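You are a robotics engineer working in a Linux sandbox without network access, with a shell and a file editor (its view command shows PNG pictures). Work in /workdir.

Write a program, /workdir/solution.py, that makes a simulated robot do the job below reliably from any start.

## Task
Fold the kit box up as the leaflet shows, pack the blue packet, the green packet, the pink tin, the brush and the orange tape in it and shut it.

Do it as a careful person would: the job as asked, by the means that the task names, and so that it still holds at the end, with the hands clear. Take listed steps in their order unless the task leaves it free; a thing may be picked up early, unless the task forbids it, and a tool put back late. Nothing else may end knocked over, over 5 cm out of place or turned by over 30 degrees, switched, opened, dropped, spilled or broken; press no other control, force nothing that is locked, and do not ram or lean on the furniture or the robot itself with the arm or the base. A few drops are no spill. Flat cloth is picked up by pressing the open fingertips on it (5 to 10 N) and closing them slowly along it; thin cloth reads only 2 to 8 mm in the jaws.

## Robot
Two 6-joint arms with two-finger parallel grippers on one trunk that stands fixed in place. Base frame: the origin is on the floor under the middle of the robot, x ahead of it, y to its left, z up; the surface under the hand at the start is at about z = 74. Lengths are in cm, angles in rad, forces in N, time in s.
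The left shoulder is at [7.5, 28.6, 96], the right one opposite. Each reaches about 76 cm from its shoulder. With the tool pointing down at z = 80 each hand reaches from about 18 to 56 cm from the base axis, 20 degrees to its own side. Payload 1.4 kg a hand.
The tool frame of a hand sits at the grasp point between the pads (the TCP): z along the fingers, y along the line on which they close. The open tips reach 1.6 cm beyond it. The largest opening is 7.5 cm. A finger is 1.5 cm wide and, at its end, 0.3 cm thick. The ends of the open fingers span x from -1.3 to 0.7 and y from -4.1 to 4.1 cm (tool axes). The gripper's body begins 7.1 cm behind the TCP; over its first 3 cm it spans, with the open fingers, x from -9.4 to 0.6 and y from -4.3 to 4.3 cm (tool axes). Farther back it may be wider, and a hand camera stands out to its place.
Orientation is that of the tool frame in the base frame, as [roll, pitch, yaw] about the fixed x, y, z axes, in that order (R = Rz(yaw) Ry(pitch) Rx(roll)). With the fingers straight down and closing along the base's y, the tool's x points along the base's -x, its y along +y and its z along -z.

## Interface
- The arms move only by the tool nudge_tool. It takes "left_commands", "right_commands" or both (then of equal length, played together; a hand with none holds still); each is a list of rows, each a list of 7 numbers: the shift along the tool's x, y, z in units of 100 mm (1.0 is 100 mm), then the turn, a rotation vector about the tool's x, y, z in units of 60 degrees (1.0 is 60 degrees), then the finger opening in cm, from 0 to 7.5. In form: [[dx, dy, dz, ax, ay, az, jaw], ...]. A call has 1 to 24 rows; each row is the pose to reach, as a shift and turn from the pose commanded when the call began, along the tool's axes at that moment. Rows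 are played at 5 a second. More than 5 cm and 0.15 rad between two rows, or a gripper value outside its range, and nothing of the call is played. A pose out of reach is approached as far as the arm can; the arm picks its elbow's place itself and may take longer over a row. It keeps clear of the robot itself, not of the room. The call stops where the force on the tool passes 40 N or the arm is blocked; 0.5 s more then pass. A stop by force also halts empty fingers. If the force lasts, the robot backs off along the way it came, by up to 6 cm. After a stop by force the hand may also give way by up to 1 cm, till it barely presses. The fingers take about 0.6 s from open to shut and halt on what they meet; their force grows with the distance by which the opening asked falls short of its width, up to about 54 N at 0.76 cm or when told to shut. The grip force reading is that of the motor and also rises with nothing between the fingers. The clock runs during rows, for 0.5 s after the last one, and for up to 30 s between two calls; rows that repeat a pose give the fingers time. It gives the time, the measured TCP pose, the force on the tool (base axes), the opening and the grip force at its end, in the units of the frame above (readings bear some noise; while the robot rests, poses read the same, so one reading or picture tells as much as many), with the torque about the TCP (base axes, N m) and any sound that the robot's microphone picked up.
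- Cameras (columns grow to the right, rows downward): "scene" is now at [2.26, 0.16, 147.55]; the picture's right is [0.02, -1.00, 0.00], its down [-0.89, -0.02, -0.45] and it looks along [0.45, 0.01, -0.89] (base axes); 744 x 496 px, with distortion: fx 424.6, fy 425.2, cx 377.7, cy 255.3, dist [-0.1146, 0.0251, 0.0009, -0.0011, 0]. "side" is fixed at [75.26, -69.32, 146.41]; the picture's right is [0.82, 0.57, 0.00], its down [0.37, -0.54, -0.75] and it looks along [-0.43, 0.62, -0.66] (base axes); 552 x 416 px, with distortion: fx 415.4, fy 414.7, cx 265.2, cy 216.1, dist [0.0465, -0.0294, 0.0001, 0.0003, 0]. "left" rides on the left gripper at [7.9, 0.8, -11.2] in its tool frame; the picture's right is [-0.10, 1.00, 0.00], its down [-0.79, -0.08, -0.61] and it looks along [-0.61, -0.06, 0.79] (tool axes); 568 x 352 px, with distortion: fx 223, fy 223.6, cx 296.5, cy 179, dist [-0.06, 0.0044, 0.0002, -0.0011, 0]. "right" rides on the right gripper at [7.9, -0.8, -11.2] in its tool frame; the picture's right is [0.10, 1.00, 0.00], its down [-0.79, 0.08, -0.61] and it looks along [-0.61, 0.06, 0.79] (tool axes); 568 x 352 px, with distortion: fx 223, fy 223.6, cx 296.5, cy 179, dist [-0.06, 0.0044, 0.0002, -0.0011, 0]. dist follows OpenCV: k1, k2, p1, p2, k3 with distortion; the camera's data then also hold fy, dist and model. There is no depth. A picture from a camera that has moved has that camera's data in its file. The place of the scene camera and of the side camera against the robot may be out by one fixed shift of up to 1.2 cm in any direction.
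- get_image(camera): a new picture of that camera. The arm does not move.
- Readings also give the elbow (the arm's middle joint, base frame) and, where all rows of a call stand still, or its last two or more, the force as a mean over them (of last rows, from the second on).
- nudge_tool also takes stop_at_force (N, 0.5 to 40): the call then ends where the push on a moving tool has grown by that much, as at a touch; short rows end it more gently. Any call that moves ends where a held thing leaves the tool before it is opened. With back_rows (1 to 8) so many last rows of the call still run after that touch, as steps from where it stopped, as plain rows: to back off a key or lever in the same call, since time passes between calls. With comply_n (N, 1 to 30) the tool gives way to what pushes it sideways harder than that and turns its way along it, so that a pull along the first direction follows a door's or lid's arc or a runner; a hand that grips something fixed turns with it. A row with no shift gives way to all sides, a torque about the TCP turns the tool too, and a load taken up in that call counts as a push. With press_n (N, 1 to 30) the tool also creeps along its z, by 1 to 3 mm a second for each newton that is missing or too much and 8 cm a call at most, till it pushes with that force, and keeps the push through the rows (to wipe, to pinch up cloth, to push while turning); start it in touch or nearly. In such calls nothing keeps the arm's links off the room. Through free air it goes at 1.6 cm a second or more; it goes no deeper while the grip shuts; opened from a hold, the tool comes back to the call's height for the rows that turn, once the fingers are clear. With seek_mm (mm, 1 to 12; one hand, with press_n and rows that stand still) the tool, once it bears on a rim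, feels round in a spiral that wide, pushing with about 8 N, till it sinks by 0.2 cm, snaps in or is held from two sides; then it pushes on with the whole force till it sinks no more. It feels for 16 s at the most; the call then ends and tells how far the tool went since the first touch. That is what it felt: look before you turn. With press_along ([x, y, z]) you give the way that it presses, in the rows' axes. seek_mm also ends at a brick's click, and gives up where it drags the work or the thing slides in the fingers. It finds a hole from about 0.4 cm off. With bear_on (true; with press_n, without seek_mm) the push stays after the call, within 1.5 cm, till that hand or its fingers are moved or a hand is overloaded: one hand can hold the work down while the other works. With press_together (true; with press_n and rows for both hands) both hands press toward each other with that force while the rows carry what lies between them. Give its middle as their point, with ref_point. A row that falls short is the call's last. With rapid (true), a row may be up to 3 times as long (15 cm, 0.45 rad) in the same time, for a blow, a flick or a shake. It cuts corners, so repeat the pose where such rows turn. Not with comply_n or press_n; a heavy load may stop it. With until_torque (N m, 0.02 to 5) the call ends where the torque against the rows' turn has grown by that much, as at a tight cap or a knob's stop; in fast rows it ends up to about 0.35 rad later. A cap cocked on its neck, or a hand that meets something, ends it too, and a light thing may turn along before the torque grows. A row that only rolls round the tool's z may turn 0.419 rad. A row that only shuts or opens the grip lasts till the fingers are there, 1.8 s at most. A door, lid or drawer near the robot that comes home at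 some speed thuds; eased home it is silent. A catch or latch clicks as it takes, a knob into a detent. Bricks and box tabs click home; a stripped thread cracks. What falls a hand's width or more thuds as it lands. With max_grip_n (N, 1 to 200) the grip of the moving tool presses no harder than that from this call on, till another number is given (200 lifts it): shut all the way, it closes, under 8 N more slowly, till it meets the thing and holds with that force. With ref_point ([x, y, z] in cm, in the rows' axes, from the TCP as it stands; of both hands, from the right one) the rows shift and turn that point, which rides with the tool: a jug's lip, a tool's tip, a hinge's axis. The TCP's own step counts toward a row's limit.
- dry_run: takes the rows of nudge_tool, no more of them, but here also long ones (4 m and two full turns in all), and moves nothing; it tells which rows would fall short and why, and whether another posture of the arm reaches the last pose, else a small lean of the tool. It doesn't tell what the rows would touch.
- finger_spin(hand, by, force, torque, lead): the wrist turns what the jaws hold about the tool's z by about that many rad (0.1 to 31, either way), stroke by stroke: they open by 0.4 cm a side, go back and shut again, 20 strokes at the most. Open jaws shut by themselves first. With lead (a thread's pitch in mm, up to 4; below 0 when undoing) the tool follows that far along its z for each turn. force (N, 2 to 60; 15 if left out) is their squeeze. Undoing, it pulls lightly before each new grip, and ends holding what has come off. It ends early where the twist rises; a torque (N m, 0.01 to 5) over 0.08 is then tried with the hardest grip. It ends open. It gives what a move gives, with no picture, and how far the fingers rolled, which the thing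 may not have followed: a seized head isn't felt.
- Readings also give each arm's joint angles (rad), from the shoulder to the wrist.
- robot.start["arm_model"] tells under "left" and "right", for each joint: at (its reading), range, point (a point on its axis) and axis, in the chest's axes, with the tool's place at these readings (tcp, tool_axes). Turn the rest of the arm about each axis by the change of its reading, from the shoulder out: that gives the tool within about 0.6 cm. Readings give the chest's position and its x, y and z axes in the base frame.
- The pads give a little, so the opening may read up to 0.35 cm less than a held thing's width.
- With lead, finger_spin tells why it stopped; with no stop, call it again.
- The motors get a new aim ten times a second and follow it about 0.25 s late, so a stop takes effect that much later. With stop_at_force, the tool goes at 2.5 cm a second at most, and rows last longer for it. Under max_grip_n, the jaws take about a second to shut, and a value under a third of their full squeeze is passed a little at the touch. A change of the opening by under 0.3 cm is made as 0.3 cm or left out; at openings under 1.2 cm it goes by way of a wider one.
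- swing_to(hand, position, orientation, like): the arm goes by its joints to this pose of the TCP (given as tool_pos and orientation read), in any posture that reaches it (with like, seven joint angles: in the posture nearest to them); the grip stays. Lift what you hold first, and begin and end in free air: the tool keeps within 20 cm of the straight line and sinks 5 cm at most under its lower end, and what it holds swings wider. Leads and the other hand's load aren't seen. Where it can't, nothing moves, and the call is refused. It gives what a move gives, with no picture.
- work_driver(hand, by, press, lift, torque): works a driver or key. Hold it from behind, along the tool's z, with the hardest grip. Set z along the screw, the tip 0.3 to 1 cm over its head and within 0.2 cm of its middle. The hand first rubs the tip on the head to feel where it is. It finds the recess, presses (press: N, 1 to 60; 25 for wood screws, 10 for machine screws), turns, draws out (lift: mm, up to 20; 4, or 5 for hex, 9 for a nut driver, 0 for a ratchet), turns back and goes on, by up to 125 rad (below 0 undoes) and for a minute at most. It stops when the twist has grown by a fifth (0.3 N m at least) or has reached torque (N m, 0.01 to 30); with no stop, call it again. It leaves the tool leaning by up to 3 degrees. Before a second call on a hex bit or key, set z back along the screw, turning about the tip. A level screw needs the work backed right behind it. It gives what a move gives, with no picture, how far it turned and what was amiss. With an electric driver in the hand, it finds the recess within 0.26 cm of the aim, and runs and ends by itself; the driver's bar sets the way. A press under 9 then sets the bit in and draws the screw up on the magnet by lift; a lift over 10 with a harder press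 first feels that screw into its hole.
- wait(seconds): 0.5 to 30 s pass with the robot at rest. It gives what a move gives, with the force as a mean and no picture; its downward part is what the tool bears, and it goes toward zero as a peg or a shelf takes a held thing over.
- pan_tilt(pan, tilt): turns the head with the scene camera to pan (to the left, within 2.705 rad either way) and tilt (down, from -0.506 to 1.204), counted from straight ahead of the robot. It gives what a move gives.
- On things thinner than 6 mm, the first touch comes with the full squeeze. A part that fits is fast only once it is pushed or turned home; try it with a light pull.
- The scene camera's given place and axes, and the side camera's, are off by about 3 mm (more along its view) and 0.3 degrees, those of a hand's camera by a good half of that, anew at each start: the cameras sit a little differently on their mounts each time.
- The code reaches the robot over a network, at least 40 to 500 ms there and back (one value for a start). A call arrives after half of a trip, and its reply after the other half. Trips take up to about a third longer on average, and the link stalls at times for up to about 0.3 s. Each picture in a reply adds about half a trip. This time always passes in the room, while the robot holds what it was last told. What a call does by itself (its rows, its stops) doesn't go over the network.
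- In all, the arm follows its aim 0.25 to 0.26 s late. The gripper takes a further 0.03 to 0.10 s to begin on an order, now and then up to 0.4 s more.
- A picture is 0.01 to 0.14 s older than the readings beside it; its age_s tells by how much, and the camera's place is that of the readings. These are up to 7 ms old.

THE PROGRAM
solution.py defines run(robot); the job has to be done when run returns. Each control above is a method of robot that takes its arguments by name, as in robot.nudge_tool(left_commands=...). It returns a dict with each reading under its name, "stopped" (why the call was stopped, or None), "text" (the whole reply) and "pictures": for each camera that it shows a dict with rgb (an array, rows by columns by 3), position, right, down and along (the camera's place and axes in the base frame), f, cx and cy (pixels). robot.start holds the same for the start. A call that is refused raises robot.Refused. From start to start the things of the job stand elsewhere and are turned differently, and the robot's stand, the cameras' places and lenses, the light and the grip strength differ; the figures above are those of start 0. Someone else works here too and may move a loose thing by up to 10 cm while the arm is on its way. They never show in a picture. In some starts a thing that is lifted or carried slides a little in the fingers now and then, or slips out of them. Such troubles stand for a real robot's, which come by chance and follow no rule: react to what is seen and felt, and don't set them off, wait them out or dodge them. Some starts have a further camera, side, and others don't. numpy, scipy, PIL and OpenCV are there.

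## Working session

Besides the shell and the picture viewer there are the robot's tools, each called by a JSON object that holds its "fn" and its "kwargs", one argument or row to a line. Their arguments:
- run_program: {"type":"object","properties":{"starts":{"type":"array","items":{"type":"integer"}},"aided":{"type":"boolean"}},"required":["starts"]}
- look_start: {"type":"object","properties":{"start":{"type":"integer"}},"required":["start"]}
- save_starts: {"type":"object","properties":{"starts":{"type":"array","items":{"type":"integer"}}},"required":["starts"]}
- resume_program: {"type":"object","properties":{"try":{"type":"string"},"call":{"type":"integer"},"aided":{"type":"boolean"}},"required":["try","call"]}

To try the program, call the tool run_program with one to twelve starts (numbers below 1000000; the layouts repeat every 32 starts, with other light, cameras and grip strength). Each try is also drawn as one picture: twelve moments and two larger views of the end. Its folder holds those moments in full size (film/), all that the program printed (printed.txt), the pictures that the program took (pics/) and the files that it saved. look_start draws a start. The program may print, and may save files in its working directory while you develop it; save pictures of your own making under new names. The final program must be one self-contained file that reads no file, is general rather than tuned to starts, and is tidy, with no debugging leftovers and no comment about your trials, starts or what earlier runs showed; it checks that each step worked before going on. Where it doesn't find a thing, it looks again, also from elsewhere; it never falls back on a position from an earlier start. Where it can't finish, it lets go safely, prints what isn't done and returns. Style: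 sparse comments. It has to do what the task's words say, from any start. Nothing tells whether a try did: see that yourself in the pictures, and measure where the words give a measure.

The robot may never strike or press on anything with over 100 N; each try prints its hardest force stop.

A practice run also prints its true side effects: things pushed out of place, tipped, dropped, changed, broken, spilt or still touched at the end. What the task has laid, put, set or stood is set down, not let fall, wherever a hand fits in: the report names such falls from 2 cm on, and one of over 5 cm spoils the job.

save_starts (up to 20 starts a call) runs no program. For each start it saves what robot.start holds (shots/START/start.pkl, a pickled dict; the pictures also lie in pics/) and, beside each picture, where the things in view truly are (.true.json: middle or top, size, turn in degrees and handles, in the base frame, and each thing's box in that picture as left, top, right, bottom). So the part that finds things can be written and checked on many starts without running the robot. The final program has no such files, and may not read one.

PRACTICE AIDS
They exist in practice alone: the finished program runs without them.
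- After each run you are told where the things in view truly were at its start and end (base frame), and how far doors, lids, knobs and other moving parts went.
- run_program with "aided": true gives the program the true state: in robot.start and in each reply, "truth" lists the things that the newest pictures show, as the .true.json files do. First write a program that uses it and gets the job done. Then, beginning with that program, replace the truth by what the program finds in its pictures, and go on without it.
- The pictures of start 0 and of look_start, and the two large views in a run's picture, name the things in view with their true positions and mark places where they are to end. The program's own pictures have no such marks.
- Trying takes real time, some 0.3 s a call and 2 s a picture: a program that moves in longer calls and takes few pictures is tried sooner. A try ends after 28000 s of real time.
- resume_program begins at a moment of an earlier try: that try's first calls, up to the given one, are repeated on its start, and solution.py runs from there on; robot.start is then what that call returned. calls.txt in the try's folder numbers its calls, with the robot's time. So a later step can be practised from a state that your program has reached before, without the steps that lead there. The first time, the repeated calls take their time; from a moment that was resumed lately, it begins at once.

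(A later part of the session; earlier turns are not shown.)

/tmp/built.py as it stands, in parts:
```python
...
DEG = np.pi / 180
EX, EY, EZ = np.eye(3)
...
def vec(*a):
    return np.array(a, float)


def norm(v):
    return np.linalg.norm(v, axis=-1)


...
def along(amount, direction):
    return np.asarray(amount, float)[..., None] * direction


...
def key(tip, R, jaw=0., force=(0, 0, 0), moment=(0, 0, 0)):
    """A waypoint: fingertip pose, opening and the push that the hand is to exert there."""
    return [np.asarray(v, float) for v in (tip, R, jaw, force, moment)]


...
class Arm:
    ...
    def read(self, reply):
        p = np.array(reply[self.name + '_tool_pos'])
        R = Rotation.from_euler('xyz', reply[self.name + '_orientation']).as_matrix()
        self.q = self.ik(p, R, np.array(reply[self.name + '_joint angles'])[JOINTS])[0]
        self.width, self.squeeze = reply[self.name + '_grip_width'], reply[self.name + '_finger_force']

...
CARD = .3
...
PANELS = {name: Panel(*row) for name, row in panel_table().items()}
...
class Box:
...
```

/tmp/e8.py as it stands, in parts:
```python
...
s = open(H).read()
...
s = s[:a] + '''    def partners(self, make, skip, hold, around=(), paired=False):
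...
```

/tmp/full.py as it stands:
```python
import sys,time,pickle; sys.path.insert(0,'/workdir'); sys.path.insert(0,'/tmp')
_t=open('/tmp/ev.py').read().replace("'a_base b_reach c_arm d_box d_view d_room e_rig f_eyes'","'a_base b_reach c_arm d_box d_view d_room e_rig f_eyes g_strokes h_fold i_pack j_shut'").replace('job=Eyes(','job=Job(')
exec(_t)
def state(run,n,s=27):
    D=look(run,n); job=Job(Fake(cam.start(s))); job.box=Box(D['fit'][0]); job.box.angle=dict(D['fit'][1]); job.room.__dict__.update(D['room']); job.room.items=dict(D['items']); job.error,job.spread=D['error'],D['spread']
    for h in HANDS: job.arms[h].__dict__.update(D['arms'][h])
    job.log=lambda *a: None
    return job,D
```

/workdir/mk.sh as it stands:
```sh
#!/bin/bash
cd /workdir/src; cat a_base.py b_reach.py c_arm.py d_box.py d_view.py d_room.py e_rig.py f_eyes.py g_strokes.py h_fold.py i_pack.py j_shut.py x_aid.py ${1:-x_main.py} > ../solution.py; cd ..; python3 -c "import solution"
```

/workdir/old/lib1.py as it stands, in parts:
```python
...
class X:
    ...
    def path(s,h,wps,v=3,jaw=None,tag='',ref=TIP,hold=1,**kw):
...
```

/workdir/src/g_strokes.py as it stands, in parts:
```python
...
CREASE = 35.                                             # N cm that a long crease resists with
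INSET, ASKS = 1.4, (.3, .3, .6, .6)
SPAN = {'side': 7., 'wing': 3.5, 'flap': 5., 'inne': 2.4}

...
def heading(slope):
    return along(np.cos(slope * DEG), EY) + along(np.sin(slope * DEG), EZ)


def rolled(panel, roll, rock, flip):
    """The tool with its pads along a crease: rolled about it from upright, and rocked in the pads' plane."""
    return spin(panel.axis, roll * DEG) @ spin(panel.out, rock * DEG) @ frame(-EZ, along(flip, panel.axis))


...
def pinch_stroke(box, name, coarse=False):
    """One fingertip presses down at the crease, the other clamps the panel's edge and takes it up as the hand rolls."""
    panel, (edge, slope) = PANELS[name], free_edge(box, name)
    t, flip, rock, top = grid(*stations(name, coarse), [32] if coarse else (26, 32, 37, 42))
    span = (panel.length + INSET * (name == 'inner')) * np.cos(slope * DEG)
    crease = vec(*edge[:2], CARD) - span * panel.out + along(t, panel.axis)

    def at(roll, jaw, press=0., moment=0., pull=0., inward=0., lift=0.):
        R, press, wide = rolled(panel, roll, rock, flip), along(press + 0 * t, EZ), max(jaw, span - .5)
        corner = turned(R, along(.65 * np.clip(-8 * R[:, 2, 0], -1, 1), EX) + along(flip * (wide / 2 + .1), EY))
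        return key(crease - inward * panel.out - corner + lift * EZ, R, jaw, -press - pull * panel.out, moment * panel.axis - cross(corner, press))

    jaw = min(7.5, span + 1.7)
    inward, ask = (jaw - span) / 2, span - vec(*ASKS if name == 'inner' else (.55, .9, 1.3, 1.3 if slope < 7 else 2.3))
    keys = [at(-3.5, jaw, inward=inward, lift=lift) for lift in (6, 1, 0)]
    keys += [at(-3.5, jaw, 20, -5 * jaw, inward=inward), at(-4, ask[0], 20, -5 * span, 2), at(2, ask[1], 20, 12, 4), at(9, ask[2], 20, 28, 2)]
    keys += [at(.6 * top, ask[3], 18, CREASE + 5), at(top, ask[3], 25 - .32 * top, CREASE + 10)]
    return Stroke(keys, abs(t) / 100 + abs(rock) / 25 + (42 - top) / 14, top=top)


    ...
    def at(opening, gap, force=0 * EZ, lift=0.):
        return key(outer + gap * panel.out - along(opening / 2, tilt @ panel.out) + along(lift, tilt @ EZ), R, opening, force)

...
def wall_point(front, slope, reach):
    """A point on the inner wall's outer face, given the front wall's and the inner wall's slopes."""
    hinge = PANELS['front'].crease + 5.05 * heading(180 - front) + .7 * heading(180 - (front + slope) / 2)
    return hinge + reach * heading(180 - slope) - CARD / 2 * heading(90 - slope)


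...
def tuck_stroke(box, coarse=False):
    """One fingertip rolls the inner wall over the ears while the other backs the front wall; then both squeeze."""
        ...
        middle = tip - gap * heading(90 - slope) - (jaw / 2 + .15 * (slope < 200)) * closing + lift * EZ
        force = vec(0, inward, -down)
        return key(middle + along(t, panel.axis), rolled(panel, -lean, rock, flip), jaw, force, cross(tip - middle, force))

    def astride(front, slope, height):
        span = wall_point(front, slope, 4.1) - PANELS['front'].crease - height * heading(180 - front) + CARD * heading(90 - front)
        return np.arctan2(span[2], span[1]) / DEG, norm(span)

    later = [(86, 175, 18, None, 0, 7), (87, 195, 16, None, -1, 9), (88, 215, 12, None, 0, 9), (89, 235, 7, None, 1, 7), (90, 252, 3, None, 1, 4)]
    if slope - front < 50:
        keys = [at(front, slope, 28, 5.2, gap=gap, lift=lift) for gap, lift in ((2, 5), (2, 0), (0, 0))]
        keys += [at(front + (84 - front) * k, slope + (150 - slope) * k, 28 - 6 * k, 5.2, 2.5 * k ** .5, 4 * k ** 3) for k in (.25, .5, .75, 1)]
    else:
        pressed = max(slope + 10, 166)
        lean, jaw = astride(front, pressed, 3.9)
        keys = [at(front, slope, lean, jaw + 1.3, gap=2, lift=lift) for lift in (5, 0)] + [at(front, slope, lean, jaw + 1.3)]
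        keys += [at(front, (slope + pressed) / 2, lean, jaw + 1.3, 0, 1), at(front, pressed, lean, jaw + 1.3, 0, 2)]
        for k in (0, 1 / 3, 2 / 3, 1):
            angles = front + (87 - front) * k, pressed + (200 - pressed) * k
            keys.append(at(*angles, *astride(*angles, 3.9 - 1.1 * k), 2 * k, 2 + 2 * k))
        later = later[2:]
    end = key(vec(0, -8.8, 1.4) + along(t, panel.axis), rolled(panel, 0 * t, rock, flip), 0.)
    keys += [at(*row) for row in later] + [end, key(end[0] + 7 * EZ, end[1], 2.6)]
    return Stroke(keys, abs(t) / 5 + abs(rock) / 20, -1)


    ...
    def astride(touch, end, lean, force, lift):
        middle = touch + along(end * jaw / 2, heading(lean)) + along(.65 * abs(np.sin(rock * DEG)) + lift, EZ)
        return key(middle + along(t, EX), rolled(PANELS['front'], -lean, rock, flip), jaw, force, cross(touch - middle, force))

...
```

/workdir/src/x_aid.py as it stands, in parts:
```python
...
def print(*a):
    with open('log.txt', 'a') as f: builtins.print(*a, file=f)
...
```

```bash
cd /workdir; cat > /tmp/e.py <<'EOF'
import sys; sys.path.append('/tmp'); from sub import *
sub(G,"INSET, ASKS = 1.4, (.3, .3, .6, .6)\n","")
sub(G,"INSET * (name","1.4 * (name")
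sub(G,"vec(*ASKS if name","vec(*(.3, .3, .6, .9) if name")
sub(G,"""    def astride(front, slope, height):
        span = wall_point(front, slope, 4.1) - PANELS['front'].crease - height * heading(180 - front) + CARD * heading(90 - front)
        return np.arctan2(span[2], span[1]) / DEG, norm(span)
""","""    def astride(front, slope, height, gap, clear=0., **more):
        outer = PANELS['front'].crease + height * heading(180 - front) - (CARD + clear) * heading(90 - front)
        span = wall_point(front, slope, 4.1) - gap * heading(90 - slope) - outer
        return at(front, slope, np.arctan2(span[2], span[1]) / DEG, norm(span), gap=gap, **more)
""")
sub(G,"""        pressed = max(slope + 10, 166)
        lean, jaw = astride(front, pressed, 3.9)
        keys = [at(front, slope, lean, jaw + 1.3, gap=2, lift=lift) for lift in (5, 0)] + [at(front, slope, lean, jaw + 1.3)]
        keys += [at(front, (slope + pressed) / 2, lean, jaw + 1.3, 0, 1), at(front, pressed, lean, jaw + 1.3, 0, 2)]
        for k in (0, 1 / 3, 2 / 3, 1):
            angles = front + (87 - front) * k, pressed + (200 - pressed) * k
            keys.append(at(*angles, *astride(*angles, 3.9 - 1.1 * k), 2 * k, 2 + 2 * k))
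        later = later[2:]
""","""        keys = [astride(front, slope, 4.2, 1., 1.2, lift=lift) for lift in (5, 0)]
        keys += [astride(front + (87 - front) * k, slope + (87 - front) * k, 4.2 - k, 1., inward=2.5 * k) for k in (0, .25, .5, .75, 1)]
        slope += 87 - front
        keys += [astride(87, slope + (207 - slope) * k, 3.2 - .4 * k, 0, inward=1., down=7 * k) for k in (.5, 1)]
        later = later[2:]
""")
EOF
python3 /tmp/e.py; cat > /tmp/t7.py <<'EOF'
exec(open('/tmp/full.py').read())
np.set_printoptions(precision=1,suppress=True,linewidth=200)
for A in (dict(front=44,top=18,inner=4),dict(front=52,top=45,inner=40),dict(front=52,top=33,inner=72),dict(front=48,top=40,inner=12)):
    b=Box(vec(0,0,0)); b.angle.update(A); s=tuck_stroke(b); i=int(s.cost.argmin()); print(A)
    for tip,R,jaw,f,m in s.keys(i):
        y=R[:,1]*np.sign(R[1,1]); print('  ',(tip-y*jaw/2)[1:],(tip+y*jaw/2)[1:],'%.1f lean %.0f'%(jaw,np.arctan2(y[2],y[1])/DEG),f[1:])
EOF
python3 /tmp/t7.py
```

```text
{'front': 44, 'top': 18, 'inner': 4}
   [-21.5   9.6] [-16.9  12. ] 5.2 lean 28 [ 0. -0.]
   [-21.5   4.6] [-16.9   7. ] 5.2 lean 28 [ 0. -0.]
   [-19.7   5.4] [-15.1   7.8] 5.2 lean 28 [ 0. -0.]
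   [-17.5   6.6] [-12.9   8.9] 5.2 lean 26 [ 1.2 -0.1]
   [-15.1   7.1] [-10.4   9.3] 5.2 lean 25 [ 1.8 -0.5]
   [-12.8   6.8] [-8.1  8.9] 5.2 lean 24 [ 2.2 -1.7]
   [-10.8   6. ] [-6.   7.9] 5.2 lean 22 [ 2.5 -4. ]
   [-9.7  4.7] [-5.1  6.2] 4.8 lean 18 [ 0. -7.]
   [-9.6  3.4] [-5.   4.7] 4.8 lean 16 [-1. -9.]
   [-9.4  2.4] [-5.3  3.3] 4.2 lean 12 [ 0. -9.]
   [-9.4  1.7] [-6.1  2.1] 3.3 lean 7 [ 1. -7.]
   [-9.3  1.3] [-7.   1.5] 2.3 lean 3 [ 1. -4.]
   [-8.8  1.4] [-8.8  1.4] 0.0 lean 0 [0. 0.]
   [-10.1   8.4] [-7.5  8.4] 2.6 lean 0 [0. 0.]
{'front': 52, 'top': 45, 'inner': 40}
   [-13.    7.4] [-10.1  13.3] 6.6 lean 64 [ 0. -0.]
   [-13.    2.4] [-10.1   8.3] 6.6 lean 64 [ 0. -0.]
   [-12.    3.1] [-10.    8.3] 5.6 lean 69 [ 0. -0.]
   [-11.4   3.3] [-8.8  8.4] 5.7 lean 63 [ 0.6 -0. ]
   [-10.8   3.4] [-7.5  8.2] 5.8 lean 56 [ 1.2 -0. ]
   [-10.2   3.4] [-6.3  7.9] 6.0 lean 49 [ 1.9 -0. ]
   [-9.7  3.2] [-5.2  7.3] 6.1 lean 42 [ 2.5 -0. ]
   [-9.7  3.1] [-5.   5.1] 5.2 lean 23 [ 1.  -3.5]
   [-9.6  2.9] [-5.1  3.8] 4.6 lean 12 [ 1. -7.]
   [-9.4  2.4] [-5.3  3.3] 4.2 lean 12 [ 0. -9.]
   [-9.4  1.7] [-6.1  2.1] 3.3 lean 7 [ 1. -7.]
   [-9.3  1.3] [-7.   1.5] 2.3 lean 3 [ 1. -4.]
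   [-8.8  1.4] [-8.8  1.4] 0.0 lean 0 [0. 0.]
   [-10.1   8.4] [-7.5  8.4] 2.6 lean 0 [0. 0.]
{'front': 52, 'top': 33, 'inner': 72}
   [-13.    7.4] [-8.9 12.4] 6.5 lean 50 [ 0. -0.]
   [-13.    2.4] [-8.9  7.4] 6.5 lean 50 [ 0. -0.]
   [-12.1   3.2] [-8.9  7.3] 5.3 lean 53 [ 0. -0.]
   [-11.4   3.3] [-7.8  7.2] 5.4 lean 46 [ 0.6 -0. ]
   [-10.8   3.4] [-6.7  6.9] 5.4 lean 40 [ 1.2 -0. ]
   [-10.3   3.4] [-5.7  6.5] 5.5 lean 34 [ 1.9 -0. ]
   [-9.8  3.3] [-4.8  5.9] 5.6 lean 27 [ 2.5 -0. ]
   [-9.8  3.1] [-5.1  4.3] 4.8 lean 15 [ 1.  -3.5]
   [-9.6  2.9] [-5.1  3.8] 4.6 lean 12 [ 1. -7.]
   [-9.4  2.4] [-5.3  3.3] 4.2 lean 12 [ 0. -9.]
   [-9.4  1.7] [-6.1  2.1] 3.3 lean 7 [ 1. -7.]
   [-9.3  1.3] [-7.   1.5] 2.3 lean 3 [ 1. -4.]
   [-8.8  1.4] [-8.8  1.4] 0.0 lean 0 [0. 0.]
   [-10.1   8.4] [-7.5  8.4] 2.6 lean 0 [0. 0.]
{'front': 48, 'top': 40, 'inner': 12}
   [-13.1  13.7] [-13.1   7.1] 6.5 lean -89 [ 0. -0.]
   [-13.1   8.7] [-13.1   2.1] 6.5 lean -89 [ 0. -0.]
   [-13.1   8.7] [-12.2   2.9] 5.8 lean -81 [ 0. -0.]
   [-11.6   9.2] [-11.5   3.2] 6.0 lean -89 [ 0.6 -0. ]
   [-10.9   3.3] [-10.    9.5] 6.2 lean 82 [ 1.2 -0. ]
   [-10.2   3.3] [-8.4  9.5] 6.5 lean 74 [ 1.9 -0. ]
   [-9.7  3.2] [-6.9  9.3] 6.7 lean 65 [ 2.5 -0. ]
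   [-9.7  3. ] [-5.   6.3] 5.7 lean 35 [ 1.  -3.5]
   [-9.6  2.9] [-5.1  3.8] 4.6 lean 12 [ 1. -7.]
   [-9.4  2.4] [-5.3  3.3] 4.2 lean 12 [ 0. -9.]
   [-9.4  1.7] [-6.1  2.1] 3.3 lean 7 [ 1. -7.]
   [-9.3  1.3] [-7.   1.5] 2.3 lean 3 [ 1. -4.]
   [-8.8  1.4] [-8.8  1.4] 0.0 lean 0 [0. 0.]
   [-10.1   8.4] [-7.5  8.4] 2.6 lean 0 [0. 0.]
```

```bash
cd /workdir; cat > /tmp/e.py <<'EOF'
import sys; sys.path.append('/tmp'); from sub import *
s=open(G).read()
a=s.index("    def astride(front, slope, height, gap, clear"); b=s.index("    later = [(86, 175")
s=s[:a]+'''    def backing(front, lean, jaw, inward=0., gap=0., lift=0.):
        outer = PANELS['front'].crease + 5.05 * heading(180 - front) + .9 * heading(lean - 90) - (.5 + gap) * EY
        return key(outer + jaw / 2 * heading(lean) + lift * EZ + along(t, panel.axis), rolled(panel, -lean, rock, flip), jaw, inward * EY)

'''+s[b:]
a=s.index("        keys = [astride(front, slope, 4.2"); b=s.index("        later = later[2:]")
s=s[:a]+'''        slope += 87 - front
        span = wall_point(87, slope, 4.1) - .8 * heading(90 - slope) - vec(0, -9.6, 4.4)
        lean = max(12., np.arctan2(span[2], span[1]) / DEG)
        keys = [backing(front, 12, 7.5, 0, 1.3, lift) for lift in (7, 0)]
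        keys += [backing(front + (87 - front) * k, 12 + (lean - 12) * k, 7.5, 3 * k) for k in (0, 1 / 3, 2 / 3, 1)] + [backing(87, lean, norm(span), 3)]
        keys += [at(87, min(slope + 15, 200), (lean + 16) / 2, None, 1, 3), at(87, 207, 15, None, 1, 7)]
'''+s[b:]
s=s.replace("    if slope - front < 50:","    if slope - front < 60:")
open(G,'w').write(s)
EOF
python3 /tmp/e.py; sed -i "s/dict(front=48,top=40,inner=12)/dict(front=48,top=45,inner=18)/; s/dict(front=44,top=18,inner=4),//" /tmp/t7.py; python3 /tmp/t7.py; ./mk.sh
```

```text
{'front': 52, 'top': 45, 'inner': 40}
   [-13.9  10.2] [-6.5 11.8] 7.5 lean 12 [0. 0.]
   [-13.9   3.2] [-6.5  4.8] 7.5 lean 12 [0. 0.]
   [-12.6   3.2] [-5.2  4.8] 7.5 lean 12 [0. 0.]
   [-11.6   3.8] [-4.5  6.2] 7.5 lean 19 [1. 0.]
   [-10.5   4.2] [-3.8  7.4] 7.5 lean 25 [2. 0.]
   [-9.4  4.4] [-3.1  8.4] 7.5 lean 32 [3. 0.]
   [-9.4  4.4] [-4.9  7.3] 5.4 lean 32 [3. 0.]
   [-9.6  3.2] [-5.   5.3] 5.1 lean 24 [ 1. -3.]
   [-9.5  2.7] [-5.1  3.8] 4.5 lean 15 [ 1. -7.]
   [-9.4  2.4] [-5.3  3.3] 4.2 lean 12 [ 0. -9.]
   [-9.4  1.7] [-6.1  2.1] 3.3 lean 7 [ 1. -7.]
   [-9.3  1.3] [-7.   1.5] 2.3 lean 3 [ 1. -4.]
   [-8.8  1.4] [-8.8  1.4] 0.0 lean 0 [0. 0.]
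   [-10.1   8.4] [-7.5  8.4] 2.6 lean 0 [0. 0.]
{'front': 52, 'top': 33, 'inner': 72}
   [-13.9  10.2] [-6.5 11.8] 7.5 lean 12 [0. 0.]
   [-13.9   3.2] [-6.5  4.8] 7.5 lean 12 [0. 0.]
   [-12.6   3.2] [-5.2  4.8] 7.5 lean 12 [0. 0.]
   [-11.7   3.8] [-4.4  5.5] 7.5 lean 13 [1. 0.]
   [-10.7   4.2] [-3.4  6. ] 7.5 lean 14 [2. 0.]
   [-9.7  4.3] [-2.4  6.3] 7.5 lean 15 [3. 0.]
   [-9.7  4.3] [-4.8  5.6] 5.1 lean 15 [3. 0.]
   [-9.5  3.1] [-4.9  4.3] 4.7 lean 16 [ 1. -3.]
   [-9.5  2.7] [-5.1  3.8] 4.5 lean 15 [ 1. -7.]
   [-9.4  2.4] [-5.3  3.3] 4.2 lean 12 [ 0. -9.]
   [-9.4  1.7] [-6.1  2.1] 3.3 lean 7 [ 1. -7.]
   [-9.3  1.3] [-7.   1.5] 2.3 lean 3 [ 1. -4.]
   [-8.8  1.4] [-8.8  1.4] 0.0 lean 0 [0. 0.]
   [-10.1   8.4] [-7.5  8.4] 2.6 lean 0 [0. 0.]
{'front': 48, 'top': 45, 'inner': 18}
   [-14.1  10. ] [-6.8 11.6] 7.5 lean 12 [0. 0.]
   [-14.1   3. ] [-6.8  4.6] 7.5 lean 12 [0. 0.]
   [-12.8   3. ] [-5.5  4.6] 7.5 lean 12 [0. 0.]
   [-11.7   3.7] [-4.9  6.9] 7.5 lean 25 [1. 0.]
   [-10.5   4.3] [-4.5  8.8] 7.5 lean 37 [2. 0.]
   [-9.2  4.6] [-4.4 10.4] 7.5 lean 50 [3. 0.]
   [-9.2  4.6] [-5.6  8.9] 5.6 lean 50 [3. 0.]
   [-9.6  4. ] [-5.2  6.9] 5.2 lean 33 [ 1. -3.]
   [-9.5  2.7] [-5.1  3.8] 4.5 lean 15 [ 1. -7.]
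   [-9.4  2.4] [-5.3  3.3] 4.2 lean 12 [ 0. -9.]
   [-9.4  1.7] [-6.1  2.1] 3.3 lean 7 [ 1. -7.]
   [-9.3  1.3] [-7.   1.5] 2.3 lean 3 [ 1. -4.]
   [-8.8  1.4] [-8.8  1.4] 0.0 lean 0 [0. 0.]
   [-10.1   8.4] [-7.5  8.4] 2.6 lean 0 [0. 0.]
```

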